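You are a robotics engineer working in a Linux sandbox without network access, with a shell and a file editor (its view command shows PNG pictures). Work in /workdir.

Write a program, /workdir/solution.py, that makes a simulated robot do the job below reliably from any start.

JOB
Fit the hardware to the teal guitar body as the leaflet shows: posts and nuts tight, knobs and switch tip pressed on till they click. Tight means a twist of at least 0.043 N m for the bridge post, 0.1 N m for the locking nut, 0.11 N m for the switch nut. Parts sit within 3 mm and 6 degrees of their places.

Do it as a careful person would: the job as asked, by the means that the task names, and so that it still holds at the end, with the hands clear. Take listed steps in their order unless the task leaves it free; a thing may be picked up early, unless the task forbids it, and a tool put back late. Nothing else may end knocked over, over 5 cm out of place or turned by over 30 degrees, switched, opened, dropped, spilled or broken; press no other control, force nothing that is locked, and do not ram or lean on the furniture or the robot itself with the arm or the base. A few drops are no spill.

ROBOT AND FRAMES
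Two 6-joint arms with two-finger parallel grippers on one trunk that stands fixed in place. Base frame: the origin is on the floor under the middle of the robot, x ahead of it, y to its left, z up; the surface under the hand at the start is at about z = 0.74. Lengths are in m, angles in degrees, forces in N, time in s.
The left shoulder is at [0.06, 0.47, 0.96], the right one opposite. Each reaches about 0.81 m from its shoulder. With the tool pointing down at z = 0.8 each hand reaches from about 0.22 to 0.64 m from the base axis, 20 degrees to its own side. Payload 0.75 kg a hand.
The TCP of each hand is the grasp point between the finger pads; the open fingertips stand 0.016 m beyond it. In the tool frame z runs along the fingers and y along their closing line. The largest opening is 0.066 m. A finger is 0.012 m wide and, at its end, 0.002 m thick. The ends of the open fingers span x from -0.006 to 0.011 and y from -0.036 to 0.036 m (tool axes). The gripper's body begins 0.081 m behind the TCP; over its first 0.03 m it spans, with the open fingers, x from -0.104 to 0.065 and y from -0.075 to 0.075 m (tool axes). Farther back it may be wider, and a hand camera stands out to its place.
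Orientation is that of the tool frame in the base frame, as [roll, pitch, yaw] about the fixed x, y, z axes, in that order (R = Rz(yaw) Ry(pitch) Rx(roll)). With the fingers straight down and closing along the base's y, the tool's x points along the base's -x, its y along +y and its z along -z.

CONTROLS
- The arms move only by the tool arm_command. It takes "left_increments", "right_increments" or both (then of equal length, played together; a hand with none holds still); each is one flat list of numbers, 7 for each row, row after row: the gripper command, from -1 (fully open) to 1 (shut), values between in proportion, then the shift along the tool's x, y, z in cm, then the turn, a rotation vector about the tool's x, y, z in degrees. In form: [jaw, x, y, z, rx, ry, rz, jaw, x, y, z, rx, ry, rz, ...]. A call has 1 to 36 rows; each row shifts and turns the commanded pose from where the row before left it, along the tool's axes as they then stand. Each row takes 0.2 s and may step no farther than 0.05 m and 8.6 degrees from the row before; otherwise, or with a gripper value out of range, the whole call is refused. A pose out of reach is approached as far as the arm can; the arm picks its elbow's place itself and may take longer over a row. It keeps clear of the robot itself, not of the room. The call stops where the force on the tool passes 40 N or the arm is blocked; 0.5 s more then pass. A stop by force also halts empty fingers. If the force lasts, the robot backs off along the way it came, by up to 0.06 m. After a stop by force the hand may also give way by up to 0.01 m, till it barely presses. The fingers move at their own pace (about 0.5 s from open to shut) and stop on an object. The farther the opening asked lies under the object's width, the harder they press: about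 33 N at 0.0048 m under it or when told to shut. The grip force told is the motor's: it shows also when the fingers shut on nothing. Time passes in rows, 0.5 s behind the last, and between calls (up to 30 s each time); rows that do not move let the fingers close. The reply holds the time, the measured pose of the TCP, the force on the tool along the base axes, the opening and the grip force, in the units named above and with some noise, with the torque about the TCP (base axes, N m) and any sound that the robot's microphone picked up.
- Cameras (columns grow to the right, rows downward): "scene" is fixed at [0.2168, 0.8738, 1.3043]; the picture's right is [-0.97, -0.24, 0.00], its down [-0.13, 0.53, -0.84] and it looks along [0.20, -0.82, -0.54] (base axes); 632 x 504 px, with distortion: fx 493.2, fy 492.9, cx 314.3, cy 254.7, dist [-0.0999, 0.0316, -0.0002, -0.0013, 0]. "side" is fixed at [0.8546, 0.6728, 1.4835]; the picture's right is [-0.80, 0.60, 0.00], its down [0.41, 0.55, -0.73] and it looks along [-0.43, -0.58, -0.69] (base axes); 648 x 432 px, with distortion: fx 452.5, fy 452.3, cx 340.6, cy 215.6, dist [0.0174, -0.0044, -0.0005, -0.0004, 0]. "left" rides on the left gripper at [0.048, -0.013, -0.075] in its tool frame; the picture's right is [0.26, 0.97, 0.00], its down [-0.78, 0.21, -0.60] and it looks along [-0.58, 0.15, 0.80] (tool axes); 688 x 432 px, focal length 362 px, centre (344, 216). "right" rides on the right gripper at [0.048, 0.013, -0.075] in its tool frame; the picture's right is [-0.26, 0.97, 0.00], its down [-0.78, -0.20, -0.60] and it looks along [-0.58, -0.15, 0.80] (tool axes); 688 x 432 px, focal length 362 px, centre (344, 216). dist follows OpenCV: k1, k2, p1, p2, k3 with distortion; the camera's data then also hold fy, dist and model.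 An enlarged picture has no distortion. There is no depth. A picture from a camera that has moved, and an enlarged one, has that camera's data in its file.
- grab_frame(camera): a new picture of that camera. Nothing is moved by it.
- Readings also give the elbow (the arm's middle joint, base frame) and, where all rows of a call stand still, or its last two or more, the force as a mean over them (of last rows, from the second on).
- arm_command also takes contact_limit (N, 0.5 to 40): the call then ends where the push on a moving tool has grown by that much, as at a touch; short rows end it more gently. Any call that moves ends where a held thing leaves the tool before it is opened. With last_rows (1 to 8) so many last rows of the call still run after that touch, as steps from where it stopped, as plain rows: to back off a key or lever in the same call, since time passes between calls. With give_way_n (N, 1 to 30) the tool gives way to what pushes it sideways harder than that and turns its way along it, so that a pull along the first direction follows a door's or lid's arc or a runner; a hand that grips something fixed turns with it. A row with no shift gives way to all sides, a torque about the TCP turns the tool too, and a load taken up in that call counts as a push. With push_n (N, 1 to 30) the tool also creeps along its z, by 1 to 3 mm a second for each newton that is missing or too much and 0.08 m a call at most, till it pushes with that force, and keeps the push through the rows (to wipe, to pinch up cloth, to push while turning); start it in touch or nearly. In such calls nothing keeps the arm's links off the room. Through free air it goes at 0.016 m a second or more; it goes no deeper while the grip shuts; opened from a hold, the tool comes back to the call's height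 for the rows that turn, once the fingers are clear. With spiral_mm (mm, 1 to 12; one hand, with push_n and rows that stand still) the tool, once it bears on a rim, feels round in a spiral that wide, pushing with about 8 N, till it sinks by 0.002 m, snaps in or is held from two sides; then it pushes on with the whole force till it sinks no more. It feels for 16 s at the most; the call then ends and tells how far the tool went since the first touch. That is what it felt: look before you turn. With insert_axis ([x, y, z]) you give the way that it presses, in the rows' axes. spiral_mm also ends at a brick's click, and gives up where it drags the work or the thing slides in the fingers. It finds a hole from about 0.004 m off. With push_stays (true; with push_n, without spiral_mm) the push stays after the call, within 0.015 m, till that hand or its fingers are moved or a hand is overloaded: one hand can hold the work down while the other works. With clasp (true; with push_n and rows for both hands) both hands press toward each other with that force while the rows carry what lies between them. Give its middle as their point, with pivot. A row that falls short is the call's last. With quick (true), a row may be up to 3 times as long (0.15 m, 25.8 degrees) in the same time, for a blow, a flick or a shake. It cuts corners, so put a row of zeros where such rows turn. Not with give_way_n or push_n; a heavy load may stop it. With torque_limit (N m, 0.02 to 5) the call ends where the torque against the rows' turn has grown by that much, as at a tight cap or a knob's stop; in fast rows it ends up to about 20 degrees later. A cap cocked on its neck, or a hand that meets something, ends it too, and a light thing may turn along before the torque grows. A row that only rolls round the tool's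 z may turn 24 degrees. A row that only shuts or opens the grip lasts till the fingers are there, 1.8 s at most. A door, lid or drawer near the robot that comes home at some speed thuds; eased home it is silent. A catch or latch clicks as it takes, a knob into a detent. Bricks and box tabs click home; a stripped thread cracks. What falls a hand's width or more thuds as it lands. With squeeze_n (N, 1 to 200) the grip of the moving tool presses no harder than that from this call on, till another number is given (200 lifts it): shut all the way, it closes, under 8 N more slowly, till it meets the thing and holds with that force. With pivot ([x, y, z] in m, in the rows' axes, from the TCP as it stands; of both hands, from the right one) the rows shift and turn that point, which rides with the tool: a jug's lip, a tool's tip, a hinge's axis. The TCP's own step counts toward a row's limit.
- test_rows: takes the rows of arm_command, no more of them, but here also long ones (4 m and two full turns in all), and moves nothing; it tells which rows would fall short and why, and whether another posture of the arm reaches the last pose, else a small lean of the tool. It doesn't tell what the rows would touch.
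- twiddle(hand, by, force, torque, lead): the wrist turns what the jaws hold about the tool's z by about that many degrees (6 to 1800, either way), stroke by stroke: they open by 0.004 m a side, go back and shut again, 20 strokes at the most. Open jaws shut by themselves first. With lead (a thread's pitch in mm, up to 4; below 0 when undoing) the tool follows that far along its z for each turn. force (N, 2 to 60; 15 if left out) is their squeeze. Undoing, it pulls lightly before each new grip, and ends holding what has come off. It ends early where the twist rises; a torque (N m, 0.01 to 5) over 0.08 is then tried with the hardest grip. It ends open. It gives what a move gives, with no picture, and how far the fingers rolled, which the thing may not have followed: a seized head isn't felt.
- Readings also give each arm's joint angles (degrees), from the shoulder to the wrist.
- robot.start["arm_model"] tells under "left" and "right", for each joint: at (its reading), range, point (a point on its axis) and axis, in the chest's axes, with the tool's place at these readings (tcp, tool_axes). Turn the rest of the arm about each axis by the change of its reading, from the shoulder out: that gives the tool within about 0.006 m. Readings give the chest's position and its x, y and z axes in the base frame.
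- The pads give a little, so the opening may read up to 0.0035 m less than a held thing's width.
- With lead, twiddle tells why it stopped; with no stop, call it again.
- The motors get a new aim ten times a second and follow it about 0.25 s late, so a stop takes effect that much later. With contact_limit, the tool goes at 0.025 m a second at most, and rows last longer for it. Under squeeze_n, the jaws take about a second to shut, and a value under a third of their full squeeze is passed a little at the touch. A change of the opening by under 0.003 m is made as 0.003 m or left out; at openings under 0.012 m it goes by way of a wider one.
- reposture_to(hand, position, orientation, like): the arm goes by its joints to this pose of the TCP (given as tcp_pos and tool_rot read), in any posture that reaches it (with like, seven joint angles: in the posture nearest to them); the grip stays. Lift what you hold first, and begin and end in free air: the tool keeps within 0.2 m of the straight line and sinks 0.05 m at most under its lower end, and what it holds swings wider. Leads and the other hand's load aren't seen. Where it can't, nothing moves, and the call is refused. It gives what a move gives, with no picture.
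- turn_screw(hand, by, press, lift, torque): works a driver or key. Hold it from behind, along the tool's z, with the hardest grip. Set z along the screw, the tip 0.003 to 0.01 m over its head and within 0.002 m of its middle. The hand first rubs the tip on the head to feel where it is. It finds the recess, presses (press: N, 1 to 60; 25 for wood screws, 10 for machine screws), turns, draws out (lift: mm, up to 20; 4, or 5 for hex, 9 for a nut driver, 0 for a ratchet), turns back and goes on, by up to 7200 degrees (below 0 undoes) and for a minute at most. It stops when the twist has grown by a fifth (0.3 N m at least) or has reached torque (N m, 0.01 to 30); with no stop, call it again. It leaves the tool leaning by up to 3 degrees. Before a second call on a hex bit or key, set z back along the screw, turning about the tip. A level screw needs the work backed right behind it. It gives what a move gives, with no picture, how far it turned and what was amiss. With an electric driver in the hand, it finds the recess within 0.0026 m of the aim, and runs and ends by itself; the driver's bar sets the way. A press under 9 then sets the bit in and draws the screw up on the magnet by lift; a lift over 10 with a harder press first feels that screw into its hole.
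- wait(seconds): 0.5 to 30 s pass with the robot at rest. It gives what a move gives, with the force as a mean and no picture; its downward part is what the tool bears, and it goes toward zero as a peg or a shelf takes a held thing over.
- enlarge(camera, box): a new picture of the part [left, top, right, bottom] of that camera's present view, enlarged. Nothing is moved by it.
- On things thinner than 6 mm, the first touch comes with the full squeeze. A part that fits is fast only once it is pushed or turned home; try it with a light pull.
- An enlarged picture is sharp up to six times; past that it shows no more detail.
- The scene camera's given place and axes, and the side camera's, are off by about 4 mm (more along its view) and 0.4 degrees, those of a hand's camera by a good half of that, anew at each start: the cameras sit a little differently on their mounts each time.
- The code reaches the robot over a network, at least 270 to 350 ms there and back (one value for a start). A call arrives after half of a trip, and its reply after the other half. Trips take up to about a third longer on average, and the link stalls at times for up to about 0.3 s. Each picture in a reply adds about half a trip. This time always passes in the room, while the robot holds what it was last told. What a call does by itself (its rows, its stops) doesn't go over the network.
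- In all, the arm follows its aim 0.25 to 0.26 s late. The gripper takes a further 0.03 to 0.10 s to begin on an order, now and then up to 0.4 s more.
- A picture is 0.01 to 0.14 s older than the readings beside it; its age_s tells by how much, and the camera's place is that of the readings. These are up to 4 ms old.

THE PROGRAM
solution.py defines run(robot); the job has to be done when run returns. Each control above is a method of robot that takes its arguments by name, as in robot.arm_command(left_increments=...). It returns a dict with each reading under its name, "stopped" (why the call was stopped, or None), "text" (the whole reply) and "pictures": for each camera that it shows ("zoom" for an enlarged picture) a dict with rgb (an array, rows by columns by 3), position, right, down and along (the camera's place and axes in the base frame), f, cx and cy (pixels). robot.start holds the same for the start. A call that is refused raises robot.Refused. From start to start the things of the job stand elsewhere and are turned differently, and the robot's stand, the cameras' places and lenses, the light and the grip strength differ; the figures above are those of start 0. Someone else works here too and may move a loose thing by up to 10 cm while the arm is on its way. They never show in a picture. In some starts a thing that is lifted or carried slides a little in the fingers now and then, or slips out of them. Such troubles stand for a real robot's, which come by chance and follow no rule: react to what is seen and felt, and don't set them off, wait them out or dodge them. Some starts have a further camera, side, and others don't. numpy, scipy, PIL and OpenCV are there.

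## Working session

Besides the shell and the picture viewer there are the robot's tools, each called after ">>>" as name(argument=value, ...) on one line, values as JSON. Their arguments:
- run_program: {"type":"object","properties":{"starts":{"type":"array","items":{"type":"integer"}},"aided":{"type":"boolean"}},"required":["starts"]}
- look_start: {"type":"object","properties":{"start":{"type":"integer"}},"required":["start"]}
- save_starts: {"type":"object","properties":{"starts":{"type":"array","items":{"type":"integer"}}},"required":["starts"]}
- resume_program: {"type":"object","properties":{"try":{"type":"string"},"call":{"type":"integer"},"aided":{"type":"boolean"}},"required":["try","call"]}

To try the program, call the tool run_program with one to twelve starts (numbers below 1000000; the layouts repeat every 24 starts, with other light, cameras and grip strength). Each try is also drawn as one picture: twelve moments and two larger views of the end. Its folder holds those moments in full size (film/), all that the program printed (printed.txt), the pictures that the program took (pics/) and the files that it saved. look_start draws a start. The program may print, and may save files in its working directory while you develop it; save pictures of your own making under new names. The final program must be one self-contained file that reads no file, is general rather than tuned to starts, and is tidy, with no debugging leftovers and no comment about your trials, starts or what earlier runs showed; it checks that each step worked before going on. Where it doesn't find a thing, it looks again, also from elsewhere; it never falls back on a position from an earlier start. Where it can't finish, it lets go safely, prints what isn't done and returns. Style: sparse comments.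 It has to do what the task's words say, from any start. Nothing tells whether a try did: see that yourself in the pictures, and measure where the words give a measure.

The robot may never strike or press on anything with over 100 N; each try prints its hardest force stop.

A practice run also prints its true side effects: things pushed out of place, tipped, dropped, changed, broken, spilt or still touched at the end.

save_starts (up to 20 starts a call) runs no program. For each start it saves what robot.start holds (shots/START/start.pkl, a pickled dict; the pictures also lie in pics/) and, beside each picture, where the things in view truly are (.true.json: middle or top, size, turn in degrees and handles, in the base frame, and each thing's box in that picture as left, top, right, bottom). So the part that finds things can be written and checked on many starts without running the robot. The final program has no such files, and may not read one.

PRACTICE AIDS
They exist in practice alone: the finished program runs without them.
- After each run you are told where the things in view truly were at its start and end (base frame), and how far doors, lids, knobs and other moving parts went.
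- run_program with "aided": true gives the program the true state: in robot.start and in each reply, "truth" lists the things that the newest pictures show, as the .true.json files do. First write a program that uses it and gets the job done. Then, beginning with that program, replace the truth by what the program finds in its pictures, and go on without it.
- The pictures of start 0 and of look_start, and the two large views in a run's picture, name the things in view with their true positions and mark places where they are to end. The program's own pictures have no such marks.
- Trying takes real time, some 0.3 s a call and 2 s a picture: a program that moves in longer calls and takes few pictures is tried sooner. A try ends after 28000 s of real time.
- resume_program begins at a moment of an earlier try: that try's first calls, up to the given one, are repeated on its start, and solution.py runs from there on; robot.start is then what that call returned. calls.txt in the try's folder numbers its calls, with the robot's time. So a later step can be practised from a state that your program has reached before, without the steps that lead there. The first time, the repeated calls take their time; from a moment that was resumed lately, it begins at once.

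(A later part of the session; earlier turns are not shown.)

```bash
cd /workdir; cat src/p5_world.py src/p6_motion.py
```

```text
# ---------------------------------------------------------------- plan views

class Chart:
    """A grid on a level over the bench; rows run along x and columns along y."""

    def __init__(self, z, cell, low=(0.1, -0.9), high=(0.9, 0.752)):
        self.z, self.cell, self.low = z, cell, np.array(low)
        self.shape = tuple(np.round((np.array(high) - low) / cell).astype(int))

    def point(self, index):
        xy = self.low + np.asarray(index) * self.cell
        return np.concatenate([xy, np.full_like(xy[..., :1], self.z)], -1)

    def index(self, X):
        cells = np.round((np.asarray(X)[..., :2] - self.low) / self.cell).astype(int)
        return np.clip(cells[..., 0], 0, self.shape[0] - 1), np.clip(cells[..., 1], 0, self.shape[1] - 1)

    def inside(self, curve, margin=0.):
        corners = [np.stack(self.index(curve)[::-1], 1).astype(np.int32)]
        mask = cv2.fillPoly(np.zeros(self.shape, np.uint8), corners, 1)
        return cv2.polylines(mask, corners, True, int(margin >= 0), 1 + int(2 * abs(margin) / self.cell)) > 0

    def warp(self, picture, image):
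        K = np.array([[picture.f, 0, picture.c[0]], [0, picture.f, picture.c[1]], [0, 0, 1]])
        frame = np.c_[(0, self.cell, 0), (self.cell, 0, 0), self.point((0, 0)) - picture.pose.p]
        return cv2.warpPerspective(image, K @ picture.pose.R.T @ frame, self.shape[::-1], flags=cv2.INTER_LINEAR | cv2.WARP_INVERSE_MAP)

    def steepness(self, picture):
        """For each cell the cosine of the angle that the picture sees it under, or 0."""
        x, y = (self.low[k] + np.arange(self.shape[k], dtype=np.float32) * self.cell - picture.pose.p[k] for k in (0, 1))
        x, y, z = x[:, None], y[None], self.z - picture.pose.p[2]
        ahead = x * picture.pose.axis[0] + y * picture.pose.axis[1] + z * picture.pose.axis[2] > 0
        return np.float32(max(-z, 0) / np.sqrt(x * x + y * y + z * z) * ahead * (self.warp(picture, picture.free() * 255) > 250))

    def gather(self, pictures):
        """Sums up the edges that the pictures show on this level."""
        total, weights = np.zeros((*self.shape, 3), np.float32), np.full(self.shape, 0.01, np.float32)
        for picture in pictures:
            weight = cv2.erode(self.steepness(picture), np.ones((5, 5))) ** 6
            if weight.max() > 0.01:
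                small = picture.shrunk(self.cell / 1.5 / MM)
                tensor = gradients(cv2.GaussianBlur(self.warp(small, small.rgb), (0, 0), 0.5))
                total += tensor * (weight / (tensor[..., 0] + tensor[..., 2] + 30))[..., None]
                weights += weight
        self.tensor = total / weights[..., None]
        return self

    def seek(self, shape, z, count, turns=1):
        """The best level poses for a shape with that many equal turns, from the gathered edges."""
        points, tangents = shape.edges(UP, 2.5 * self.cell)
        reach = int(norm(points, axis=1).max() / self.cell) + 2
        maps = [edge_strength(self.tensor, np.cos(a), np.sin(a)) for a in np.arange(12) * np.pi / 12]
        clutter = cv2.blur(np.mean(maps, 0).astype(np.float32), (9, 9))
        maps = [np.pad(np.float32(m - clutter), reach) for m in maps]
        best, yaws = np.zeros((2, *self.shape), np.float32)
        for yaw in np.arange(0, 2 * np.pi / turns, 1.6 / reach):
            total, R = np.zeros(self.shape, np.float32), about(2, yaw)
            kinds = np.round(-bearing(tangents @ R.T) / 15).astype(int) % 12
            for k, (i, j, _) in zip(kinds, np.round(points @ R.T / self.cell).astype(int) + reach):
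                total += maps[k][i:i + self.shape[0], j:j + self.shape[1]]
            yaws[total > best] = yaw
            best = np.maximum(best, total)
        return [Pose((*self.point(at)[:2], z), about(2, yaws[at])) for at in peaks(best, reach // 3)[:count]]


def peaks(score, radius, least=0.):
    found = np.argwhere((score >= cv2.dilate(score, disc(radius))) & (score > least))
    return sorted(map(tuple, found), key=lambda at: -score[at])


def disc(radius):
    return cv2.getStructuringElement(cv2.MORPH_ELLIPSE, (2 * int(radius) + 1,) * 2)


def best_views(pictures, X, count):
    shown = [p for p in pictures if p.sees(X)]
    return sorted(shown, key=lambda p: norm(p.pose.p - X) + norm((p.pose.p - X)[:2]))[:count]


# ---------------------------------------------------------------- the room

def tint(rgb):
    """Two hue coordinates and the brightness, all logarithmic."""
    logs = np.log(cv2.blur(rgb, (3, 3)) + np.float32(8))
    return cv2.transform(logs, np.array([[1, -1, 0], [0, 1, -1], [0.33, 0.33, 0.33]]))


def bare_masks(pictures, body, mat):
    """For each picture of one camera, the pixels that show the body, the mat or the main colour of a stretch of bench."""
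    chart, table = Chart(0, 4 * MM), body.p[2] - BODY_DEPTH
    x, y, _ = np.moveaxis(chart.point(np.dstack(np.indices(chart.shape))) - body.p, 2, 0)
    outline = body @ (BODY_OUTLINE * MM)
    on_body, on_mat = chart.inside(outline), chart.inside(mat @ (MAT_OUTLINE * MM), 0.008)
    stretches = [(chart.inside(outline, 0.06) & ~chart.inside(outline, 0.03), x < 1, 0.12),
                 ((abs(x) < 0.15) & (abs(y - 0.5) < 0.08), y > 0.37, 0.07), ((abs(x) < 0.2) & (y < -0.78), y < -0.65, 0.15)]
    pixels = np.dstack(np.indices(pictures[0].rgb.shape[:2])[::-1, ::2, ::2])
    views = [(tint(p.rgb)[::2, ::2], p.free()[::2, ::2] > 0, chart.index(p.on_level(pixels, table))) for p in pictures]
    usual = [np.median(np.vstack([c[free & sample[at]] for c, free, at in views] + [[(9, 9, 9)]]), 0) for sample, _, _ in stretches]
    for picture, (colour, free, at) in zip(pictures, views):
        bare = on_body[chart.index(picture.on_level(pixels, body.p[2]))] | on_mat[at]
        for (_, stretch, leeway), c in zip(stretches, usual):
            bare |= stretch[at] & (norm((colour - c)[..., :2], axis=2) < leeway) & (abs(colour[..., 2] - c[2] + 0.25) < 0.65)
        mask = cv2.morphologyEx(cv2.morphologyEx(np.uint8(free & bare) * 255, cv2.MORPH_OPEN, disc(2)), cv2.MORPH_CLOSE, disc(2))
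        yield cv2.resize(mask, picture.rgb.shape[1::-1])


def carve(pictures, body, mat):
    """Heights of whatever stands about: a place is clear from where the bench can be seen through it."""
    table = body.p[2] - BODY_DEPTH
    groups = [[p for p in pictures if p.arm is arm] for arm in dict.fromkeys(p.arm for p in pictures)]
    masks = [pair for group in groups for pair in zip(group, bare_masks(group, body, mat))]
    chart = Chart(0, 4 * MM)
    heights = np.full(chart.shape, 1.1, np.float32)
    for chart.z in table + np.array([220, 190, 160, 135, 115, 100, 85, 70, 55, 40, 28, 16, 0]) * MM:
        votes = sum((chart.warp(p, mask) > 200) * (chart.steepness(p) > 0.35) for p, mask in masks)
        heights[votes >= 2] = chart.z
    bare = cv2.morphologyEx(np.uint8(heights < table + MM), cv2.MORPH_OPEN, disc(4))
    rows = bare.argmax(0)[bare.any(0)]
    front = int(np.percentile(rows, 30))
    heights[:front + 3] = table
    return cv2.morphologyEx(heights, cv2.MORPH_OPEN, disc(2)), chart.point((front, 0))[0]


class World:
    """What stands on the bench, as maps of heights: floor holds what things can lie on, ground all that stays put."""

    def __init__(self, bot, body, mat, pictures):
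        self.bot, self.parts, self.chart = bot, [], Chart(0, MM)
        self.hull, self.front = carve(pictures, body, mat)
        self.build(body, mat)

    def support(self, X):
        return max(float(self.floor[self.chart.index(X)]), self.table)

    def clear_away(self, shape, pose):
        """Takes a thing that is known by its shape out of the unknown obstacles."""
        self.hull[Chart(0, 4 * MM).inside(footprint(shape, pose), 0.014)] = 0

    def stamp(self, heights, points):
        np.maximum.at(heights, self.chart.index(points), np.float32(points[:, 2]))

    def build(self, body, mat):
        self.body, self.mat, self.table = body, mat, body.p[2] - BODY_DEPTH
        chart, outline = self.chart, body @ (BODY_OUTLINE * MM)
        self.floor = np.full(chart.shape, self.table, np.float32)
        self.floor[:chart.index((self.front + 0.01, 0))[0]] -= 0.1
        self.floor[:, chart.index(mat @ (0, 0.145, 0))[1]:] -= 2 * MM
        self.floor[chart.inside(outline, 0.014)] = self.table + 7 * MM
        self.floor[chart.inside(mat @ (MAT_OUTLINE * MM))] = mat.p[2]
        self.floor[chart.inside(outline)] = body.p[2]
        for hollow in HOLLOWS:
            self.floor[chart.inside(body @ (hollow * MM))] = body.p[2] + hollow[0, 2] * MM
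        clutter = cv2.resize(self.hull, chart.shape[::-1], interpolation=cv2.INTER_NEAREST)
        clutter[chart.inside(outline, 0.015) | chart.inside(mat @ (MAT_OUTLINE * MM))] = 0
        self.ground = np.maximum(np.maximum(clutter, self.floor), np.float32(self.table))
        for pose, things in ((body, BODY_SOLIDS), (mat, MAT_SOLIDS)):
            for shape, at in things:
                self.stamp(self.ground, pose @ (shape.cloud + np.array(at) * MM))
        self.ground[:chart.index((0.19, 0))[0]] = self.table + 0.03
        for arm in self.bot.arms:
            self.ground[chart.inside(circle(*arm.shoulder, 0.11))] = arm.shoulder[2] + 0.04

    def obstacles(self, without=None):
        heights = self.ground.copy()
        for part in self.parts:
            if part is not without and part.pose is not None:
                self.stamp(heights, part.pose @ part.kind.shape.cloud)
        return Obstacles(self.chart, heights)


def footprint(shape, pose):
    return cv2.convexHull(np.float32(pose @ shape.corners)[:, :2].copy())[:, 0]


class Obstacles:
    def __init__(self, chart, heights):
        self.chart = chart
        self.close, self.near = cv2.dilate(heights, disc(1)), cv2.dilate(heights, disc(3))
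        self.wide = cv2.dilate(heights, np.ones((15, 15), np.uint8))
        self.far = cv2.dilate(heights, np.ones((45, 45), np.uint8))

    def gap(self, heights, poses, points):
        """For each pose, the least height of these points over a map."""
        X = np.float32(points) @ np.float32(flip(poses.R)) + np.float32(poses.p)[:, None]
        return (X[..., 2] - heights[self.chart.index(X)]).min(1)

    def hand_gap(self, poses, opening, load=()):
        """The least height of the whole hand and its load over things, with a wide berth."""
        points = np.vstack([HAND, *both_fingers(FINGER, opening), *load])
        return self.gap(self.far, poses, points)

    def hides(self, X, eye):
        along = X[..., None, :] + unit(eye - X)[..., None, :] * np.array([0.022, 0.035, 0.05, 0.07, 0.1])[:, None]
        return (along[..., 2] < self.near[self.chart.index(along)]).any(-1)


# ---------------------------------------------------------------- getting about

PARK = rad([5, -10, 95, 0, 85, 0])


def lifted(arm, q, height):
    return q - np.eye(6)[1] * height / norm((arm.tool(q).p - arm.shoulder)[:2])


def drawn_in(q):
    return np.r_[q[0], PARK[1:5], q[5]]


def travel(arm, goal, obstacles, opening=None):
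    """Goes to joint angles by the lowest way that keeps a wide berth, setting the jaws meanwhile."""
    for other in arm.bot.arms:
        if other is not arm and abs(other.q - PARK).max() > 0.1 and goal is not PARK:
            travel(other, PARK, obstacles)
    gaps = lambda qs: obstacles.hand_gap(arm.tool(qs), max(arm.opening, opening or 0), arm.load())
    first, last = gaps(np.array([arm.q, goal]))
    ways = [[lifted(arm, q, np.clip(h - gap, 0, 0.25)) for q, gap in ((arm.q, first), (goal, last))] for h in (0.03, 0.05, 0.08, 0.12, 0.16)]
    ways += [[a, drawn_in(a), drawn_in(b), b] for a, b in ([arm.q, goal], ways[1], ways[3])]
    best, best_gap = ways[-1], -1
    for way in [[]] + ways:
        points = [arm.q, *way, goal]
        qs = np.vstack([np.linspace(a, b, 2 + int(deg(abs(b - a).max()) / 2)) for a, b in zip(points, points[1:])])
        X = arm.tool(qs).p
        needed = np.minimum(0.025, np.minimum(first + 0.3 * norm(X - X[0], axis=1), last + 0.3 * norm(X - X[-1], axis=1)))
        gap = (gaps(qs) - needed + 2 * MM).min() - (arm.room(np.array(points)[1:]).min() < -8)
        if gap > best_gap:
            best, best_gap = way, gap
        if gap > 0:
            break
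    arm.bias = 0 * arm.bias
    stops = [q for q, before in zip([*best, goal], [arm.q, *best]) if q is goal or abs(q - before).max() > 0.01]
    reply = arm.move([opening] * bool(opening) + [q for q in stops for _ in range(2)])
    require(not reply['stopped'] and abs(arm.q - goal).max() < rad(5), 'the arm was stopped on its way')


def line(arm, pose, gain=0.7, step=8 * MM, **options):
    here = arm.tool()
    swing = rotvec(pose.R @ here.R.T)
    t = np.linspace(0, 1, 3 + int(max(norm(pose.p - here.p) / step, deg(norm(swing)) / 6)))[1:, None]
    qs = arm.solve(Pose(here.p + (pose.p - here.p) * t, turn(swing * t) @ here.R))
    require(not arm.move(np.clip(qs, arm.LOW - rad(4), arm.HIGH - rad(1)), gain, **options)['stopped'], 'the arm was stopped')


def in_view(arm, tools, X, margin):
    """Whether the hand camera shows the points X with a margin of so many pixels, from each of the tool's poses."""
    frame = Picture(np.zeros((432, 688, 3), np.uint8), 362, (344, 216), Pose())
    frame.fingers = arm.masks()
    cameras = (tools @ arm.eye()).inv
    room = cv2.distanceTransform(frame.free(), cv2.DIST_L2, 3)
    local = X @ flip(cameras.R) + cameras.p[:, None]
    u, v = np.moveaxis(np.clip(frame.project(local), 0, (687, 431)).astype(int), 2, 0)
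    return room[v, u] * local[..., 2] / 362 > margin


def viewpoints(arm, targets, distances, obstacles, rng):
    """Joint angles from which the hand camera looks at one of the targets, drawn at random."""
    n = 2500
    R = hand_axes(rng.uniform(-180, 180, n), rng.uniform(-35, 45, n), rng.uniform(-25, 25, n))
    spot = arm.eye() @ (unit(rng.uniform((-0.2, -0.4, 1), (0.2, 0, 1), (n, 3))) * rng.uniform(*distances, (n, 1)))
    poses = Pose(targets[rng.integers(len(targets), size=n)] - apply(R, spot), R)
    qs = arm.solve(poses)
    qs = qs[(arm.room(qs) > 8) & (abs(qs[:, 3]) < rad(75)) & (qs[:, 4] > rad(25))][:500]
    return qs[obstacles.hand_gap(arm.tool(qs), arm.opening) > 0.02]


def visit(arm, targets, half, views, distances, obstacles, most=99, stops=99):
    """Shows each target to the hand camera from several sides; at each stop yields those to be looked at."""
    targets = np.array(targets)
    qs = viewpoints(arm, targets, distances, obstacles, np.random.default_rng(arm.bot.calls))
    eye = (arm.tool(qs) @ arm.eye()).p[:, None]
    rays, far = unit(eye - targets), norm(eye - targets, axis=2)
    worth = in_view(arm, arm.tool(qs), targets, 0.7 * np.array(half)) & ~obstacles.hides(targets, eye)
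    worth = worth * np.clip(5 * (rays[..., 2] - 0.6), 0, 1) * np.clip(8 - 5 * far / distances[1], 0, 1)
    count, plan = np.zeros(len(targets)), []
    while len(qs) and len(plan) < stops:
        gain = worth * (count < views) * (worth > 0.4)
        variety = np.min([np.minimum(deg(abs(qs - qs[i])[:, 3:].max(1)) / 90, 1) for i, _ in plan] + [np.ones(len(qs))], 0)
        i = (np.sort(gain)[:, -most:].sum(1) * (0.3 + variety)).argmax()
        chosen = [k for k in np.argsort(count - gain[i]) if gain[i, k]][:most]
        if not chosen:
            break
        plan.append((i, chosen))
        count[chosen] += 1
        worth[:, chosen] *= np.minimum(angle_between(rays[:, chosen], rays[i, chosen]) / 40, 1)
    while plan:
        i, chosen = plan.pop(np.argmin([abs(qs[i] - arm.q).max() for i, _ in plan]))
        travel(arm, qs[i], obstacles)
        yield chosen


def close_ups(world, targets, half):
    """Enlarged pictures of each target from three sides, taken by the nearer arm."""
    pictures = [[] for _ in targets]
    for arm in world.bot.arms:
        own = [k for k, X in enumerate(targets) if world.bot.nearer(X) is arm]
        for chosen in visit(arm, [targets[k] for k in own], half, 3, (0.16, 0.24), world.obstacles()) if own else ():
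            for k in chosen:
                pictures[own[k]].append(arm.look(targets[own[k]], half))
    return pictures


def sweep(arm):
    """Wide pictures of the bench on the arm's side, with the wrist turned many ways."""
    pictures = []
    for i, y in enumerate(np.arange(0.02, 0.7 if arm.side == 'right' else 0.6, 0.16)):
        for x in (0.29, 0.41, 0.53, 0.67)[::(-1) ** i]:
            target, n = np.array([x, -arm.sign * y, 0.75]), len(pictures)
            twist, roll = ((-45, 12), (0, -15), (45, 0), (20, 18), (-20, -10))[n % 5]
            R = hand_axes(bearing(target - arm.shoulder), np.arange(-20, 50, 5), roll) @ about(2, rad(twist))
            poses = Pose(target - R @ (arm.eye() @ (unit([0, -0.3, 1]) * (0.26 + 0.04 * ((n + 1) % 3)))), R)
            qs = arm.solve(poses)
            for q in qs[(arm.room(qs) > 11) & (poses.p[:, 2] > 0.88)][:1]:
                arm.move([q], rest=2)
                pictures.append(arm.look())
    arm.move([PARK])
    return pictures
```

```bash
cd /workdir; cat src/p8_plan.py src/pA_job.py
```

```text
# ---------------------------------------------------------------- parts and grips

SPIN = 15
PITCH = MM
LEANS = np.arange(-180, 180, 7.5)


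def pad_margin(X):
    """How far points in the tool's frame lie inside the outline of the finger pads."""
    depth = PAD[2] - X[..., 2]
    return np.minimum(depth, np.minimum(X[..., 0] + 1.8 * MM + 0.355 * depth, 8.3 * MM + 0.19 * depth - X[..., 0]))


class Kind:
    """A kind of part, with the ways to hold it across its width by a band of its height, both in mm."""

    def __init__(self, name, shape, width, band, squeeze, rests=(0,), turns=2, reversible=False, along=(0,), askew=((0, 0),)):
        self.name, self.shape, self.width, self.squeeze, self.rests, self.turns = name, shape, width * MM, squeeze, rests, turns
        self.round = isinstance(shape, Turned)
        self.spins = Pose(R=about(2, -rad(np.arange(0, 360, SPIN if self.round else 360 / turns))))
        self.sides = [Pose()] + [Pose(UP * shape.height, about(1, np.pi))] * reversible
        leans, low, high = LEANS if self.round else LEANS[abs(LEANS) < 50], *np.array(band) * MM
        ways = itertools.product((0, 180) if turns == 1 else (0,), leans, along, askew, (0.5, 3.3, 6) if self.round else (3.3,),
                                 (-2, -0.5, 0.8, 2, 3.2, 4.6, 6.5))
        yaw, lean, x, skew, roll, across, depth = np.array([np.hstack(way) for way in ways], float).T
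        R = hand_axes(yaw + skew, lean, roll)
        hands = Pose(np.c_[x * MM, 0 * x, 0 * x + (low + high) / 2] - apply(R, np.c_[across * MM, 0 * x, PAD[2] - depth * MM]), R)
        patch = np.array([(u, 0, z) for z in np.linspace(low, high, 7) for u in ((0,) if self.round else np.arange(-8, 9, 2) * MM)])
        inside = pad_margin(hands.inv[:, None] @ (patch + np.c_[x * MM, 0 * x, 0 * x][:, None]))
        margin = inside.max(1) - abs(np.sin(rad(roll))) * self.width / 2
        cover = np.clip(inside / MM, 0, 1).mean(1) * min((high - low) / (6 * MM), 1.5)
        cost = np.clip(1 - margin / (4 * MM), 0, 1) + 0.4 * np.clip(1 - cover, 0, 1) + abs(across - 3.3) / 25
        cost += abs(x) / 60 + abs(skew) / 25 + abs(roll) / 12 + depth / 100
        good = margin > 1.4 * MM
        self.hands, self.costs = hands[good], cost[good]


POSTS = Kind('bridge post', POST, 15.8, (8, 12), 30, (52, 90, 125))
SPACERS = Kind('spacer', SPACER, 14, (0, 8), 25, (0, 90), reversible=True)
NUTS = Kind('locking nut', NUT, 15.8, (0, 8.8), 30, (0, 90, 180))
KNOBS = Kind('knob', KNOB, 24.8, (0, 10.4), 30, (0, 90, 180))
TIPS = Kind('switch tip', TIP, 9.2, (0, 12.7), 30, (0, 90, 180))
WASHERS = Kind('switch washer', WASHER, 34, (0, 1.8), 12, reversible=True)
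SWITCH_NUTS = Kind('switch nut', SWITCH_NUT, 18.8, (0, 6), 30, (0, 90), reversible=True)
TAILPIECES = Kind('tailpiece', TAILPIECE, 18, (0, 11), 30, along=(-24, -12, 0, 12, 24))
BRIDGES = Kind('bridge', BRIDGE, 13.7, (0, 9), 30, along=(-20, -10, 0, 10, 20))
PICKUPS = Kind('pickup', PICKUP, 38, (14, 25), 30, along=(-12, 0, 12))
RINGS = Kind('pickup ring', RING, 46, (0, 8), 15, along=(-24, -12, 0, 12, 24))
GUARDS = Kind('finger guard', GUARD, 43, (0, 3), 15, turns=1, along=(-12, 0, 12, 24))


class Part:
    def __init__(self, kind, pose=None):
        self.kind, self.pose, self.grip, self.last, self.fitted, self.moved = kind, pose, None, None, False, 0

    def middle(self, pose=None):
        return (pose or self.pose) @ (UP * self.kind.shape.height / 2)

    def lose(self):
        self.last, self.pose = self.middle(), None


class Place:
    """Where a part goes; entry is the height above that at which it meets its guide, and marks are (shape, pose) to aim by."""

    def __init__(self, pose, entry=0., marks=(), finish=None, start=0., twist=0., cost=0.):
        self.pose, self.entry, self.marks, self.cost = pose, entry * MM, marks, cost
        self.finish, self.start, self.twist = finish, start * MM, twist


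def squared(kind, pose):
    """The same pose of a round part, spun so that its y axis is level."""
    if not kind.round:
        return pose
    return Pose(pose.p, about(2, rad(bearing(pose.axis))) @ about(1, rad(angle_between(pose.axis, UP))))


def stances(kind, pose):
    """All poses in which a part looks the same, in the order of a clockwise turn."""
    found = [squared(kind, pose @ side) @ kind.spins for side in kind.sides]
    return Pose(np.vstack([f[:].p for f in found]), np.vstack([f.R for f in found]))


def fingertip_gap(obstacles, heights, tools, opening):
    return obstacles.gap(heights, tools, np.vstack(both_fingers(FINGERTIP, opening)))


def rate(arm, obstacles, kind, pose, hands):
    """For each stance of a part and each way to hold it, the joint angles and a cost that is endless where it can't be done."""
    tools = stances(kind, pose)[:, None] @ hands
    q, lean, slant = arm.solve(tools), angle_between(tools.axis, -UP), deg(np.arcsin(np.clip(abs(tools.R[..., 2, 1]), 0, 1)))
    room, cost = arm.room(q), np.full(lean.shape, np.inf)
    able = (room > 3) & (q[..., 2] > rad(32)) & (lean < 54) & (slant < 32) & (abs(q[..., 3]) < rad(100))
    for i in np.array_split(np.argwhere(able), 1 + able.sum() // 500) if able.any() else ():
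        i, opening = tuple(i.T), kind.width + 5 * MM
        tips = np.minimum(*[fingertip_gap(obstacles, obstacles.close, tools[i], gap) for gap in (kind.width, opening)])
        if tips.max() <= -0.3 * MM:
            continue
        i, tips = tuple(k[tips > -0.3 * MM] for k in i), tips[tips > -0.3 * MM]
        hand = obstacles.gap(obstacles.wide, tools[i], np.vstack([HAND, *both_fingers(FINGER[8:], opening)]))
        snug = fingertip_gap(obstacles, obstacles.near, tools[i], opening + 2 * MM) < 0.5 * MM
        cost[i] = np.where(hand > 3 * MM, 0.4 * snug + np.clip(1 - tips / (2 * MM), 0, 2) ** 2 + 0.5 * np.clip(1 - hand / 0.012, 0, 1), np.inf)
    strain = np.clip(1.25 - room / 12, 0, 1) + np.clip(1 - (deg(q[..., 2]) - 32) / 25, 0, 1) + np.clip(1 - deg(q[..., 4]) / 35, 0, 1)
    return cost + 0.5 * strain + 0.4 * (lean / 50) ** 2 + slant / 60 + 0.03 * q[..., 5] ** 2, q


def arcs(cost, q):
    """How many degrees a held round part can be turned clockwise from each stance."""
    cost, q = cost.reshape(-1, 360 // SPIN, cost.shape[-1]), q.reshape(-1, 360 // SPIN, *q.shape[1:])
    link = np.isfinite(cost + np.roll(cost, -1, 1)) & (abs(q - np.roll(q, -1, 1)).max(-1) < rad(35))
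    return SPIN * np.cumprod([np.roll(link, -k, 1) for k in range(20)], 0).sum(0).reshape(-1, cost.shape[-1])


def rate_place(arm, obstacles, kind, place, hands):
    """Like rate, with the cost of what has to be done at the place."""
    cost, q = rate(arm, obstacles, kind, place.pose + UP * (place.start if place.finish == 'screw' else 0.6 * MM), hands)
    lean = angle_between((stances(kind, place.pose)[:, None] @ hands).axis, -UP)
    if place.finish == 'screw':
        arc = arcs(cost, q)
        cost = np.where(arc >= 75, 0.3 * cost + 100 / np.maximum(arc, 1), np.inf)
    return cost + (lean / (33 if place.finish else 60)) ** 2 * (place.entry > 0) + place.cost, q


def free_spots(world, obstacles, shape, pose, spare):
    """Points of the bench and the body with flat room for a shape in this attitude."""
    chart = Chart(0, 4 * MM)
    outline = np.round(footprint(shape, Pose(R=pose.R) + pose.p * (1, 1, 0))[:, ::-1] / chart.cell).astype(np.int32) + 25
    room = cv2.dilate(cv2.fillConvexPoly(np.zeros((51, 51), np.uint8), outline, 1), disc(spare / chart.cell))
    high, low = cv2.dilate(obstacles.near[::4, ::4], room), cv2.erode(world.floor[::4, ::4], room)
    cells = np.argwhere((high - low < MM) & (low > world.table - MM))
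    return np.c_[chart.point(cells)[:, :2], low[tuple(cells.T)]]


def stagings(world, obstacles, part, X, tilts, rng):
    """Places where a part can be set down to be taken anew: within easy reach near X, and between the arms."""
    kind, places = part.kind, []
    for tilt in tilts:
        ways = [(yaw, 0.024) for yaw in range(0, 360, 45)] if tilt else [(0, spare) for spare in (0.016, 0.01, 0.004)]
        for yaw, spare in ways if kind.round else [(yaw, 0.008) for yaw in np.arange(0, 360 / kind.turns, 22.5)]:
            pose = lying(kind.shape, tilt, yaw) if kind.round else Pose(R=about(2, rad(yaw)))
            spots = free_spots(world, obstacles, kind.shape, pose, spare)
            far = np.array([norm((spots - arm.shoulder)[:, :2], axis=1) for arm in world.bot.arms])
            luck = 0.03 * norm(spots[:, :2] - rng.uniform((0.3, -0.3), (0.6, 0.3)), axis=1) / 0.1
            for badness in (abs(far.min(0) - 0.43) + 0.5 * norm(spots - X, axis=1), far.max(0)) if len(spots) else ():
                places.append(Place(pose + spots[(badness + luck).argmin()], cost=0.3 * bool(tilt) + 0.001 / spare))
    return places


def plan(world, part, seat, holder, rng, daring=0.):
    """The next move on the cheapest way to the seat: an arm, the part's stance, the hand's pose on it, and a place."""
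    kind, obstacles, arms = part.kind, world.obstacles(part), world.bot.arms
    hands, costs, here = kind.hands, kind.costs + daring * rng.random(len(kind.costs)), holder.tool() @ part.grip if holder else part.pose
    if holder:
        hands, costs = Pose(np.vstack([part.grip.inv.p, hands.p]), np.vstack([part.grip.inv.R[None], hands.R])), np.r_[9, costs]
        first = np.where(np.outer([arm is holder for arm in arms], np.arange(len(costs)) == 0), 0, np.inf)
    else:
        takes = np.array([rate(arm, obstacles, kind, here, hands)[0] for arm in arms])
        first = takes.min(1) + costs
    if np.isinf(first).all():
        return None
    sockets = [Place(pose + UP * 2 * MM, 8, [(SOCKET, pose)]) for pose in (world.mat @ Pose(np.array(at) * MM) for at in SOCKETS)
               if kind is POSTS and all(p is part or p.pose is None or norm((p.middle() - pose.p)[:2]) > 0.02 for p in world.parts)]
    places, puts = [], []
    for hops, tilts in enumerate((None, [t for t in kind.rests if t < 60], [t for t in kind.rests if t == 90])):
        more = stagings(world, obstacles, part, here.p, tilts, rng) + sockets * (hops == 1) if hops else [seat]
        places += more
        puts += [[rate_place(arm, obstacles, kind, place, hands)[0].min(0) for arm in arms] for place in more]
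        values = np.r_[0, np.full(len(places) - 1, np.inf)]
        for _ in range(3):
            onward = (np.array(puts) + values[:, None, None]).min(0)
            values[1:] = 1 + (np.array(puts)[1:] + costs + onward).min((1, 2), initial=np.inf)
        totals = np.array(puts) + values[:, None, None] + first
        if totals.min() < 2.2 + 2.3 * hops:
            break
    if np.isinf(totals.min()):
        return None
    k, a, g = np.unravel_index(totals.argmin(), totals.shape)
    return arms[a], None if holder else stances(kind, here)[takes[a, :, g].argmin()], hands[g], places[k], totals.min()


# ---------------------------------------------------------------- the job

def seats(world):
    """Each kind with its place on the body, in the order of the leaflet."""
    def at(place, z=0., yaw=0.):
        return world.body @ Pose((np.array(place) + (0, 0, z)) * MM, about(2, rad(yaw)))

    def fitted(kind):
        return [part.pose for part in world.parts if part.kind is kind and part.fitted]

    for place in BUSHINGS:
        yield POSTS, Place(at(place, -5), 8, [(BUSHING, at(place))], 'screw', 6.5, 0.043)
    for place in STUDS:
        yield SPACERS, Place(at(place), 25, [(STUD, at(place))])
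    yield TAILPIECES, Place(at(np.mean(STUDS, 0), 8), 17, [(Above(STUD, 9), at(place)) for place in STUDS])
    for place in STUDS:
        yield NUTS, Place(at(place, 19), 6, [(Above(STUD, 20), at(place))], 'screw', 5, 0.1)
    yield BRIDGES, Place(at(np.mean(BUSHINGS, 0), 7), 10, [(Above(POST, 10), at(place, -5)) for place in BUSHINGS])
    for place in CAVITIES:
        yield PICKUPS, Place(at(place, -11), 11, [(CAVITY, at(place))])
    for pose in fitted(PICKUPS):
        yield RINGS, Place(pose + UP * 11 * MM, 15, [(PICKUP, pose)])
    yield GUARDS, Place(at(np.mean(GUARD_PINS, 0), 8, -90), 7.2, [(GUARD_PIN, at(place)) for place in GUARD_PINS])
    for place in SWITCHES:
        yield WASHERS, Place(at(place), 7, [(SWITCH, at(place))])
        yield SWITCH_NUTS, Place(at(place, 1.8), 5, [(Above(SWITCH, 3), at(place))], 'screw', 2.7, 0.11)
    for place in POTS:
        yield KNOBS, Place(at(place, 3), 10, [(POT, at(place))], 'press', 3)
    for place in SWITCHES:
        yield TIPS, Place(at(place, 13), 8, [(Above(SWITCH, 9), at(place))], 'press', 3)


def sits(part, pose):
    """Whether a part lies in this pose."""
    poses = stances(part.kind, pose)
    turns = deg(norm(rotvec(poses.R @ part.pose.R.T), axis=1))
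    tilts = angle_between(poses.axis, part.pose.axis) if part.kind.round else turns
    return ((tilts < 4) & (norm(poses.p - part.pose.p, axis=1) < 2 * MM)).any()


def set_down(world, arm, place, rng):
    """Puts the held part on a place, presses it home or starts it on its thread, lets go and looks at it."""
    part = arm.held
    pose = place.pose + put(world, arm, place, rng)
    if place.finish == 'screw' and not start_thread(world, arm, place, pose.p):
        line(arm, arm.tool() + UP * 0.015, 0, 4 * MM)
        raise Trouble('the thread of the %s did not catch' % part.kind.name)
    part.fitted = place.finish == 'press' and press(arm)
    let_go(arm, world.obstacles())
    if place.finish == 'screw':
        part.pose = pose + UP * (part.pose.p[2] - pose.p[2])
        return screw(world, arm, part, Place(pose, twist=place.twist))
    back_off(arm, part)
    poses = stances(part.kind, pose)
    part.pose = poses[norm(rotvec(poses.R @ part.pose.R.T), axis=1).argmin()]
    found, match = spot(arm, part, 0.005)
    part.pose = found
    if match < 0.42:
        part.fitted = False
        part.lose()


def fit_part(world, kind, seat, rng):
    """Brings a part of this kind to its seat, by as many moves as it takes."""
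    failures = 0
    while failures < 8:
        try:
            holder = next((arm for arm in world.bot.arms if arm.held), None)
            parts = [holder.held] if holder else [part for part in world.parts if part.kind is kind and not part.fitted]
            parts.sort(key=lambda part: (part.moved == 0, part.pose is None))
            move = None
            for part in parts:
                if part.pose is None and not holder:
                    search(world, part)
                if not holder and not seat.finish and sits(part, seat.pose):
                    part.fitted = True
                    return
                move = plan(world, part, seat, holder, rng, 0.15 * failures)
                if move:
                    break
            require(move, 'no way to take the %s to its place' % kind.name)
            arm, stance, hand, place, _ = move
            part.moved += 1
            if not holder:
                pick(world, arm, part, stance, hand)
            set_down(world, arm, place, rng)
            if part.fitted:
                return
            require(part.moved < 12, 'the %s does not get to its place' % kind.name)
        except Trouble as trouble:
            failures += 1
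            print('%s; trying again' % trouble)
            recover(world)
    raise Trouble('the %s is not fitted' % kind.name)


def recover(world):
    """Takes stock of the hands and lifts them clear."""
    for arm in world.bot.arms:
        if abs(arm.q - PARK).max() > 0.1:
            arm.relax()
            if arm.held and not holding(arm, arm.held.kind):
                arm.held.last, arm.held = arm.tool() @ PAD, None
            if not arm.held:
                arm.grip(min(arm.opening + 8 * MM, WIDE))
            arm.move(arm.solve(arm.tool() + np.outer(np.arange(1, 9), UP * 4 * MM)).clip(arm.LOW, arm.HIGH))
```

```bash
cd /workdir; cat src/p9_skills.py; cat dev/x3.py; for n in 4 18 9; do cp runs/023_start$n/state.bin states/$n.bin; done
```

```text
# ---------------------------------------------------------------- handling

def descent(tool):
    """Straight down, but along the fingers' faces."""
    return unit(tool.R[:, 1] * tool.R[2, 1] - UP)


def clearance(kind, pose, tool):
    """How far the hand has to back off to have its fingertips above a part."""
    lowest = min((tool @ corners)[:, 2].min() for corners in both_fingers(blade(0), kind.width))
    return max((pose @ kind.shape.corners)[:, 2].max() - lowest, 0) + 2 * MM


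def roomy_opening(obstacles, kind, tools):
    """The widest opening that the fingers have room for in all these poses, with a margin."""
    snug = min(fingertip_gap(obstacles, obstacles.close, tools, kind.width).min() - 0.3 * MM, 0.5 * MM)
    for gap in (7 * MM, 5.5 * MM, 4 * MM):
        if fingertip_gap(obstacles, obstacles.near, tools, kind.width + 2 * gap).min() > snug:
            return min(kind.width + 2 * gap, WIDE)
    return kind.width + 5.5 * MM


def home(arm, point, goal, way, gate, tolerance):
    """Brings a point of the tool along way to goal, having it on line by the time that it is gate short of it."""
    for step in range(16):
        miss = goal - arm.tool() @ point
        left, aside = miss @ way, miss - way * (miss @ way)
        slack = max(1, step / 5)
        lined_up = norm(aside) < tolerance * slack or left < gate - 2.5 * MM
        if left < 0.7 * MM * slack and lined_up:
            return
        ahead = min(left, left / 2 + 2 * MM, 7 * MM) if lined_up else min(left - gate, (left - gate) / 2 + 1.5 * MM, 7 * MM)
        arm.nudge(point, aside + way * ahead, way, give=1.5 * MM / slack ** 2)
        if arm.strain() @ way > 2.5 * MM and (goal - arm.tool() @ point) @ way < 2 * MM:
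            return
        require(arm.strain() @ way < 5 * MM, 'something is in the way')
    raise Trouble('the hand did not get there')


def set_yaw(arm, pose, tolerance):
    line(arm, pose)
    for _ in range(3):
        if abs(rotvec(pose.R @ arm.tool().R.T)[2]) > rad(tolerance):
            line(arm, pose)


def spot(arm, part, reach=0.008):
    """Looks for a part where it should lie; gives its pose and the match."""
    shape, middle = part.kind.shape, part.middle()
    picture = arm.look(middle, shape.radius + 0.012)
    pose = slide(picture, shape, part.pose, reach, max(0.45 * MM, shape.radius / 70))[1]
    return fit([picture], shape, pose, level_freedom(4 * MM, 0.3 * MM, 6), (1, 0.7, 0.5, 0.3, 0.2), pivot=part.middle(pose))[:2]


def holding(arm, kind):
    return -5 * MM < arm.opening - kind.width < 3 * MM


def centred(kind, grip):
    """A part's pose in the tool's frame once the fingers have squared it up between them."""
    middle = grip @ (UP * kind.shape.height / 2)
    if kind.turns > 1:
        facing = unit(np.array([0, 1, 0]) - grip.axis * grip.axis[1]) if kind.round else grip.R[:, 1] * np.sign(grip.R[1, 1])
        grip = grip.turned(turn(np.cross(facing, (0, 1, 0))), middle) + (0, -middle[1], 0)
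    return grip


def check_load(arm):
    """Measures how the part sits between the fingers."""
    part = arm.held
    kind, shape = part.kind, part.kind.shape
    require(holding(arm, kind), 'the %s is not in the hand' % kind.name)
    picture = arm.look(part.middle(arm.tool() @ part.grip), shape.radius + 0.008, at_load=True)
    (x, y, z), pivot, loose = picture.tool.R.T, picture.tool @ (PAD - UP * 3 * MM), 1 if kind.turns > 1 else 5
    ways = freedom(('shift', x, 2 * MM), ('shift', y, 0.3 * MM * loose), ('shift', z, 1.5 * MM),
                   ('turn', x, 0.8 * loose), ('turn', y, 4), ('turn', z, 0.4 * loose))
    expected, found = picture.tool @ centred(kind, part.grip), []
    for swings in ((0,), (0, -12, 12, -25, 25, -45, 45)):
        for swing in swings:
            pose = expected.turned(turn(y * rad(swing)), pivot)
            if len(swings) > 1:
                moved = slide(picture, shape, pose, 0.008)[1].p - pose.p
                ray = unit(pose.p - picture.pose.p)
                pose = pose + (moved - y * (moved @ y) - ray * (moved @ ray))
            pose, match, _ = fit([picture], shape, pose, ways, (1, 0.7, 0.5, 0.3, 0.2), pivot=pivot)
            found.append((match - abs(swing) / 400 - 0.03 * (len(swings) > 1), pose))
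        if found[0][0] > 0.55:
            break
    match, pose = max(found, key=lambda f: f[0])
    part.grip = picture.tool.inv @ (pose if match > 0.35 else expected)
    return match


def pick(world, arm, part, stance, hand):
    kind, part.pose = part.kind, stance
    goal = stance @ hand
    way, gate = descent(goal), clearance(kind, stance, goal)
    travel(arm, arm.solve(goal + way * -(gate + 0.02)), world.obstacles(), roomy_opening(world.obstacles(part), kind, goal[None]))
    pose, match = spot(arm, part)
    if match < 0.42 or norm(part.middle(pose) - part.middle()) > 5 * MM:
        part.lose()
        raise Trouble('the %s is not where it was' % kind.name)
    part.pose, goal = pose, pose @ hand
    set_yaw(arm, goal + way * -(gate + 6 * MM), 3)
    home(arm, PAD, goal @ PAD, way, gate, 1.2 * MM)
    arm.grip(0., squeeze_n=kind.squeeze)
    arm.held, part.grip = part, centred(kind, arm.tool().inv @ pose)
    part.lose()
    require(holding(arm, kind), 'the fingers missed the %s' % kind.name)
    line(arm, arm.tool() + UP * 0.03, 0)
    check_load(arm)


def let_go(arm, obstacles):
    part, tool = arm.held, arm.tool()
    arm.grip(roomy_opening(obstacles, part.kind, tool[None]))
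    arm.held, part.pose = None, tool @ part.grip


def back_off(arm, part):
    tool = arm.tool()
    line(arm, tool + descent(tool) * -(clearance(part.kind, part.pose, tool) + 0.018), 0, 4 * MM)


def aim_by(world, arm, place, goal):
    """Goes to where the place's marks show past the load; gives by how much they stand off where they were thought to be."""
    obstacles = world.obstacles()
    X = np.vstack([(pose @ shape.edges(UP, 2 * MM)[0])[::2] for shape, pose in place.marks] or [place.pose.p])
    steps = np.arange(-60, 61, 10) * MM
    shifts = np.array(list(itertools.product(steps, steps, place.entry + np.array([12, 22, 35, 55]) * MM)))
    shifts = shifts[arm.room(arm.solve(goal + shifts)) > 2]
    poses = Pose(goal.p + shifts, np.tile(goal.R, (len(shifts), 1, 1)))
    shown = in_view(arm, poses, X, 2 * MM).mean(1) * bool(place.marks)
    cramped = np.clip(0.008 - obstacles.hand_gap(poses, arm.opening, arm.load()), 0, 1)
    require(len(shifts), 'the place is out of reach')
    travel(arm, arm.solve(poses[(norm(shifts, axis=1) + 20 * cramped - 0.15 * np.minimum(shown, 0.9)).argmin()]), obstacles)
    offsets = []
    for shape, pose in place.marks:
        points = pose @ shape.edges(UP, MM)[0]
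        picture = arm.look(points.mean(0), norm(points - points.mean(0), axis=1).max() + 0.008)
        found, match, shown = fit([picture], shape, slide(picture, shape, pose, 4 * MM)[1], level_freedom(3 * MM, 0.2 * MM))
        if match > 0.45 and shown > 0.4:
            offsets.append((found.p - pose.p) * (1, 1, 0))
    return np.mean(offsets, 0) if offsets else np.zeros(3)


def sink(arm, point, goal, push):
    """Lowers a point of the tool toward goal till the arm bears down by push; returns how far above goal it stays."""
    for step in range(20):
        miss = goal - arm.tool() @ point
        bearing_down = -arm.strain()[2]
        if miss[2] > -0.4 * MM or bearing_down > push:
            break
        down = min(-miss[2] + 0.3 * MM, 2.5 * MM if step < 2 or bearing_down > MM else 5 * MM)
        arm.nudge(point, miss * (1, 1, 0) * (bearing_down < MM) - UP * down, -UP, 0)
    return (arm.tool() @ point - goal)[2]


def put(world, arm, place, rng):
    """Sets the held part on its place, or on its guide as far as it slides; the fingers stay shut."""
    part, kind = arm.held, arm.held.kind
    cost = rate_place(arm, world.obstacles(), kind, place, part.grip.inv[None])[0][:, 0]
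    require(np.isfinite(cost.min()), 'the %s cannot be set down as it is held' % kind.name)
    stance = stances(kind, place.pose)[cost.argmin()]
    for attempt in range(5):
        offset = aim_by(world, arm, place, stance @ part.grip.inv)
        check_load(arm)
        goal = (stance + offset + heading(rng.uniform(0, 360)) * min(attempt, 3) * 0.3 * MM) @ part.grip.inv
        point = goal.inv @ (place.pose.p + (goal @ part.grip).p - stance.p)
        set_yaw(arm, goal + UP * (place.entry + 9 * MM), 3 if kind.round or not place.entry else 0.6)
        home(arm, point, goal @ point + UP * (place.entry + 1.5 * MM), -UP, 0, 0.55 * MM if place.entry else 2 * MM)
        if not place.entry:
            sink(arm, point, goal @ point - UP * MM, MM)
            return offset
        left = sink(arm, point, goal @ point + UP * (place.start - 1.5 * MM * bool(place.finish)), 3 * MM)
        if left < 2.5 * MM + 1.5 * MM * (place.finish == 'press'):
            return offset
        arm.relax()
        line(arm, goal + UP * (place.entry + 0.012), 0, 4 * MM)
    raise Trouble('the %s does not go onto its place' % kind.name)


def press(arm):
    """Pushes the held part down till it clicks; returns whether it did."""
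    clicked = False
    while not clicked and -arm.strain()[2] < 0.022 and arm.force[2] < 32:
        reply = arm.play([arm.inverse(arm.forward(arm.aim) + UP * -2.5 * MM)] * 2)
        clicked = 'heard' in reply['text']
        if reply['stopped']:
            break
    arm.relax()
    return clicked


def revolve(arm, tool, axis, angles, rise=0., **options):
    """Swings the hand through the pose tool turned clockwise by each angle round the upright through the point axis."""
    return arm.move(arm.solve(tool.turned(about(2, -rad(angles)), axis) + np.outer(rise - PITCH * angles / 360, UP)), **options)


def best_stroke(world, part, seat, arms, hands, costs):
    """The arm, the hand's pose relative to the part's place and the angle for the longest sound stroke."""
    obstacles, found = world.obstacles(part), []
    for arm in arms:
        cost, q = rate(arm, obstacles, part.kind, seat.pose, hands)
        cost, arc = cost[:360 // SPIN], arcs(cost, q)[:360 // SPIN]
        lean = angle_between(hands.axis, -UP)
        badness = np.where(arc > 0, 250 / np.maximum(arc, 1) + costs + 0.3 * cost + (lean / 40) ** 2, np.inf)
        spin, g = np.unravel_index(badness.argmin(), badness.shape)
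        found.append((badness[spin, g], arm, (squared(part.kind, seat.pose) @ part.kind.spins[spin] @ hands[g]) + -seat.pose.p, arc[spin, g]))
    badness, *stroke = min(found, key=lambda f: f[0])
    require(np.isfinite(badness), 'the %s cannot be turned' % part.kind.name)
    return stroke


def height_of(arm, part, axis):
    """How high a part stands on its thread above the point axis."""
    shape = part.kind.shape
    picture, found = arm.look(part.middle(), shape.radius + 0.008), []
    for rise in np.arange(-1, 8, 1.) * MM:
        pose, match, _ = fit([picture], shape, Pose(axis + UP * rise), level_freedom(0.3 * MM, MM), (0.5, 0.3, 0.2))
        found.append((match - norm((pose.p - axis)[:2]) / 0.01, pose))
    match, pose = max(found, key=lambda f: f[0])
    return pose.p[2] - axis[2], match


def start_thread(world, arm, seat, axis):
    """Turns the held part under a push; returns whether the thread then holds it against a pull."""
    part = arm.held
    qs = arm.solve(arm.tool().turned(about(2, -rad(np.arange(5, 300, 5))), axis))
    gaps = fingertip_gap(world.obstacles(), world.obstacles().close, arm.tool(qs), part.kind.width)
    arc = 5 * np.cumprod((arm.room(qs) > 1) & (gaps > -MM)).sum()
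    require(not revolve(arm, arm.tool(), axis, np.arange(0, arc + 1, 7.5), -2.5 * MM)['stopped'], 'the hand was stopped')
    before = arm.tool().p[2]
    arm.move([arm.solve(arm.tool() + UP * 3.5 * MM)] * 2)
    caught = arm.tool().p[2] - before < 1.8 * MM
    arm.relax()
    return caught

def fingerprint(start):
    return tuple(np.round(start['pictures']['scene']['position'], 3).tolist())
def shape_name(s):
    if isinstance(s, Above): return (shape_name(s.shape), s.z / MM)
    return next((k for k, v in globals().items() if v is s), None)
TAG = ['']
def brief(r):
    if isinstance(r, Pose): return 'P%s tilt %.1f yaw %.1f' % (np.round(r.p / MM, 1), angle_between(r.axis, UP), bearing(r.R[:, 0]))
    if isinstance(r, Place): return 'Place(%s)' % brief(r.pose)
    if isinstance(r, Arm): return r.side
    if isinstance(r, (tuple, list)): return '(' + ', '.join(brief(x) for x in r) + ')'
    if isinstance(r, np.ndarray) and r.ndim: return str(np.round(r / MM, 2))
    if isinstance(r, (float, np.floating)): return '%.4g' % r
    return str(r)
def trace(name, extra=None):
    f = globals()[name]
    def g(*a, **k):
        TAG.append(name); t = NOW[0]
        try:
            r = f(*a, **k)
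            say('  ' * (len(TAG) - 2) + name, '%.0fs' % (NOW[0] - t), '' if r is None else brief(r), extra(*a) if extra else '')
            return r
        except Trouble as e:
            say('  ' * (len(TAG) - 2) + name, 'TROUBLE', e); raise
        finally: TAG.pop()
    globals()[name] = g
def instrument():
    look, fit0, nudge = Arm.look, fit, Arm.nudge
    def look2(self, *a, **k):
        p = look(self, *a, **k); p.idx = len(SHOTS); keep(TAG[-1], p, fits=[]); return p
    Arm.look = look2
    def fit2(pictures, shape, *a, **k):
        r = fit0(pictures, shape, *a, **k)
        if len(pictures) == 1 and hasattr(pictures[0], 'idx'):
            SHOTS[pictures[0].idx]['fits'].append((shape_name(shape), r[0].p, r[0].R, r[1], r[2], a[0].p, a[0].R))
        return r
    globals()['fit'] = fit2
    def nudge2(self, point, shift, *a, **k):
        p = self.tool() @ point; r = nudge(self, point, shift, *a, **k)
        say('          nudge', shift / MM, 'got', (self.tool() @ point - p) / MM, 'strain', self.strain() / MM, 'F', self.force); return r
    Arm.nudge = nudge2
    hand = lambda arm: 'q%s open %.1f sq %.0f' % (np.round(deg(arm.q)), arm.opening / MM, arm.squeeze)
    trace('spot', lambda arm, part, *a: 's%d was %s' % (len(SHOTS) - 1, brief(part.pose)))
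    trace('check_load', lambda arm: 's%d grip %s axis %s %s' % (len(SHOTS) - 1, (arm.held.grip.p - PAD) / MM, arm.held.grip.axis, hand(arm)))
    trace('aim_by', lambda *a: 's%d' % (len(SHOTS) - 1))
    trace('home', lambda arm, point, goal, *a: 'miss %s' % ((goal - arm.tool() @ point) / MM))
    trace('set_yaw', lambda arm, pose, *a: 'miss %s turn %s' % ((pose.p - arm.tool().p) / MM, deg(rotvec(pose.R @ arm.tool().R.T))))
    trace('height_of', lambda *a: 's%d' % (len(SHOTS) - 1))
    trace('travel', lambda arm, *a: arm.side + ' ' + hand(arm))
    trace('plan', lambda w, part, *a: part.kind.name)
    for n in 'sink put press start_thread pick set_down fit_part recover search examine best_stroke screw let_go'.split(): trace(n)
def screw(world, arm, part, seat):
    kind, axis = part.kind, seat.pose.p
    height = part.pose.p[2] - axis[2]
    back_off(arm, part)
    arm, hand, arc = best_stroke(world, part, seat, world.bot.arms, kind.hands, kind.costs)
    obstacles, angles = world.obstacles(part), np.arange(7.5, arc + 1, 7.5)
    goal = hand + (axis + UP * height)
    opening = roomy_opening(obstacles, kind, goal.turned(about(2, -rad(angles)), axis) + UP * (4 * MM - height))
    way, gate = descent(goal), clearance(kind, part.pose, goal)
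    travel(arm, arm.solve(goal + way * -(gate + 0.015)), world.obstacles(), opening)
    total, stops, tests = 0, 0, [15, 22, 33, 33]
    for stroke in range(40):
        seen, match = height_of(arm, part, axis)
        if match > 0.4: height = np.clip(seen, max(height - 1.5 * MM, -1 * MM), height + MM) if stroke else seen
        part.pose = seat.pose + UP * height
        goal = hand + (axis + UP * height)
        home(arm, PAD, goal @ PAD, way, gate, 1.5 * MM)
        tool, testing = arm.tool(), stops >= 2 or total > 360 * 9
        if testing:
            sq = tests.pop(0)
            arm.grip(0., squeeze_n=sq)
            for a in range(0, min(arc, 105), 15):
                revolve(arm, tool, axis, np.array([a + 7.5, a + 15]), PITCH * a / 360)
                say('      test', sq, a + 15, 'lag', deg(arm.aim - arm.q), 'tq %.3f %.3f' % (arm.torque @ arm.tool().axis, arm.torque[2]), arm.force, 'open %.1f sq %.0f' % (arm.opening / MM, arm.squeeze))
        else:
            arm.grip(0., squeeze_n=15)
            say('      gripped', (arm.tool() @ PAD - tool @ PAD) / MM, 'open %.1f sq %.0f' % (arm.opening / MM, arm.squeeze))
            r = revolve(arm, tool, axis, angles, torque_limit=0.05)
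            stops = stops + 1 if r['stopped'] else 0
        done = -deg(rotvec(arm.tool().R @ tool.R.T)[2]); done += 360 * (done < -20); total += done
        say('      stroke', stroke, 'h %.2f done %.0f total %.0f' % (height / MM, done, total), 'lag', deg(arm.aim - arm.q), 'tq %.3f' % (arm.torque @ arm.tool().axis), arm.force, 'at', (arm.tool() @ PAD - axis) / MM)
        arm.grip(opening)
        if not tests: break
        back = np.r_[done, np.arange(done, 0, -7.5), 0]
        revolve(arm, goal, axis, back, 4 * MM)
    part.fitted = True
    back_off(arm, part)
def park(world):
    for arm in world.bot.arms: travel(arm, PARK, world.obstacles())
def main(robot):
    bot = Bot(robot); key = fingerprint(robot.start); n, tasks = TASKS[key]
    if n in STATES:
        world = load_state(bot, base64.b64decode(STATES[n]))
        if 'resume' in tasks:
            for arm, jaw, aim, bias in zip(bot.arms, *[world.saved[k] for k in ('jaw', 'aim', 'bias')]): arm.jaw, arm.aim, arm.bias = jaw, aim, bias
        else:
            for arm in bot.arms: arm.relax(); arm.move([PARK])
    else:
        world = survey(bot); open('state.bin', 'wb').write(save_state(world))
        for p in world.parts: say(p.kind.name, None if p.pose is None else (p.middle() / MM, round(angle_between(p.pose.axis, UP))))
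    instrument(); rng = np.random.default_rng(0); t0 = NOW[0]
    call0 = Bot.call
    def limited(self, name, **kw):
        if NOW[0] > LIMIT: raise TimeoutError
        return call0(self, name, **kw)
    Bot.call = limited
    for kind, seat in seats(world):
        name = [k for k, v in globals().items() if v is kind][0]
        if tasks.count(name):
            tasks.remove(name); say('=====', name)
            try: fit_part(world, kind, seat, rng)
            except Trouble as e: say('GAVE UP', e); break
            open('state_%d.bin' % NOW[1], 'wb').write(save_state(world)); dump()
    park(world)
```

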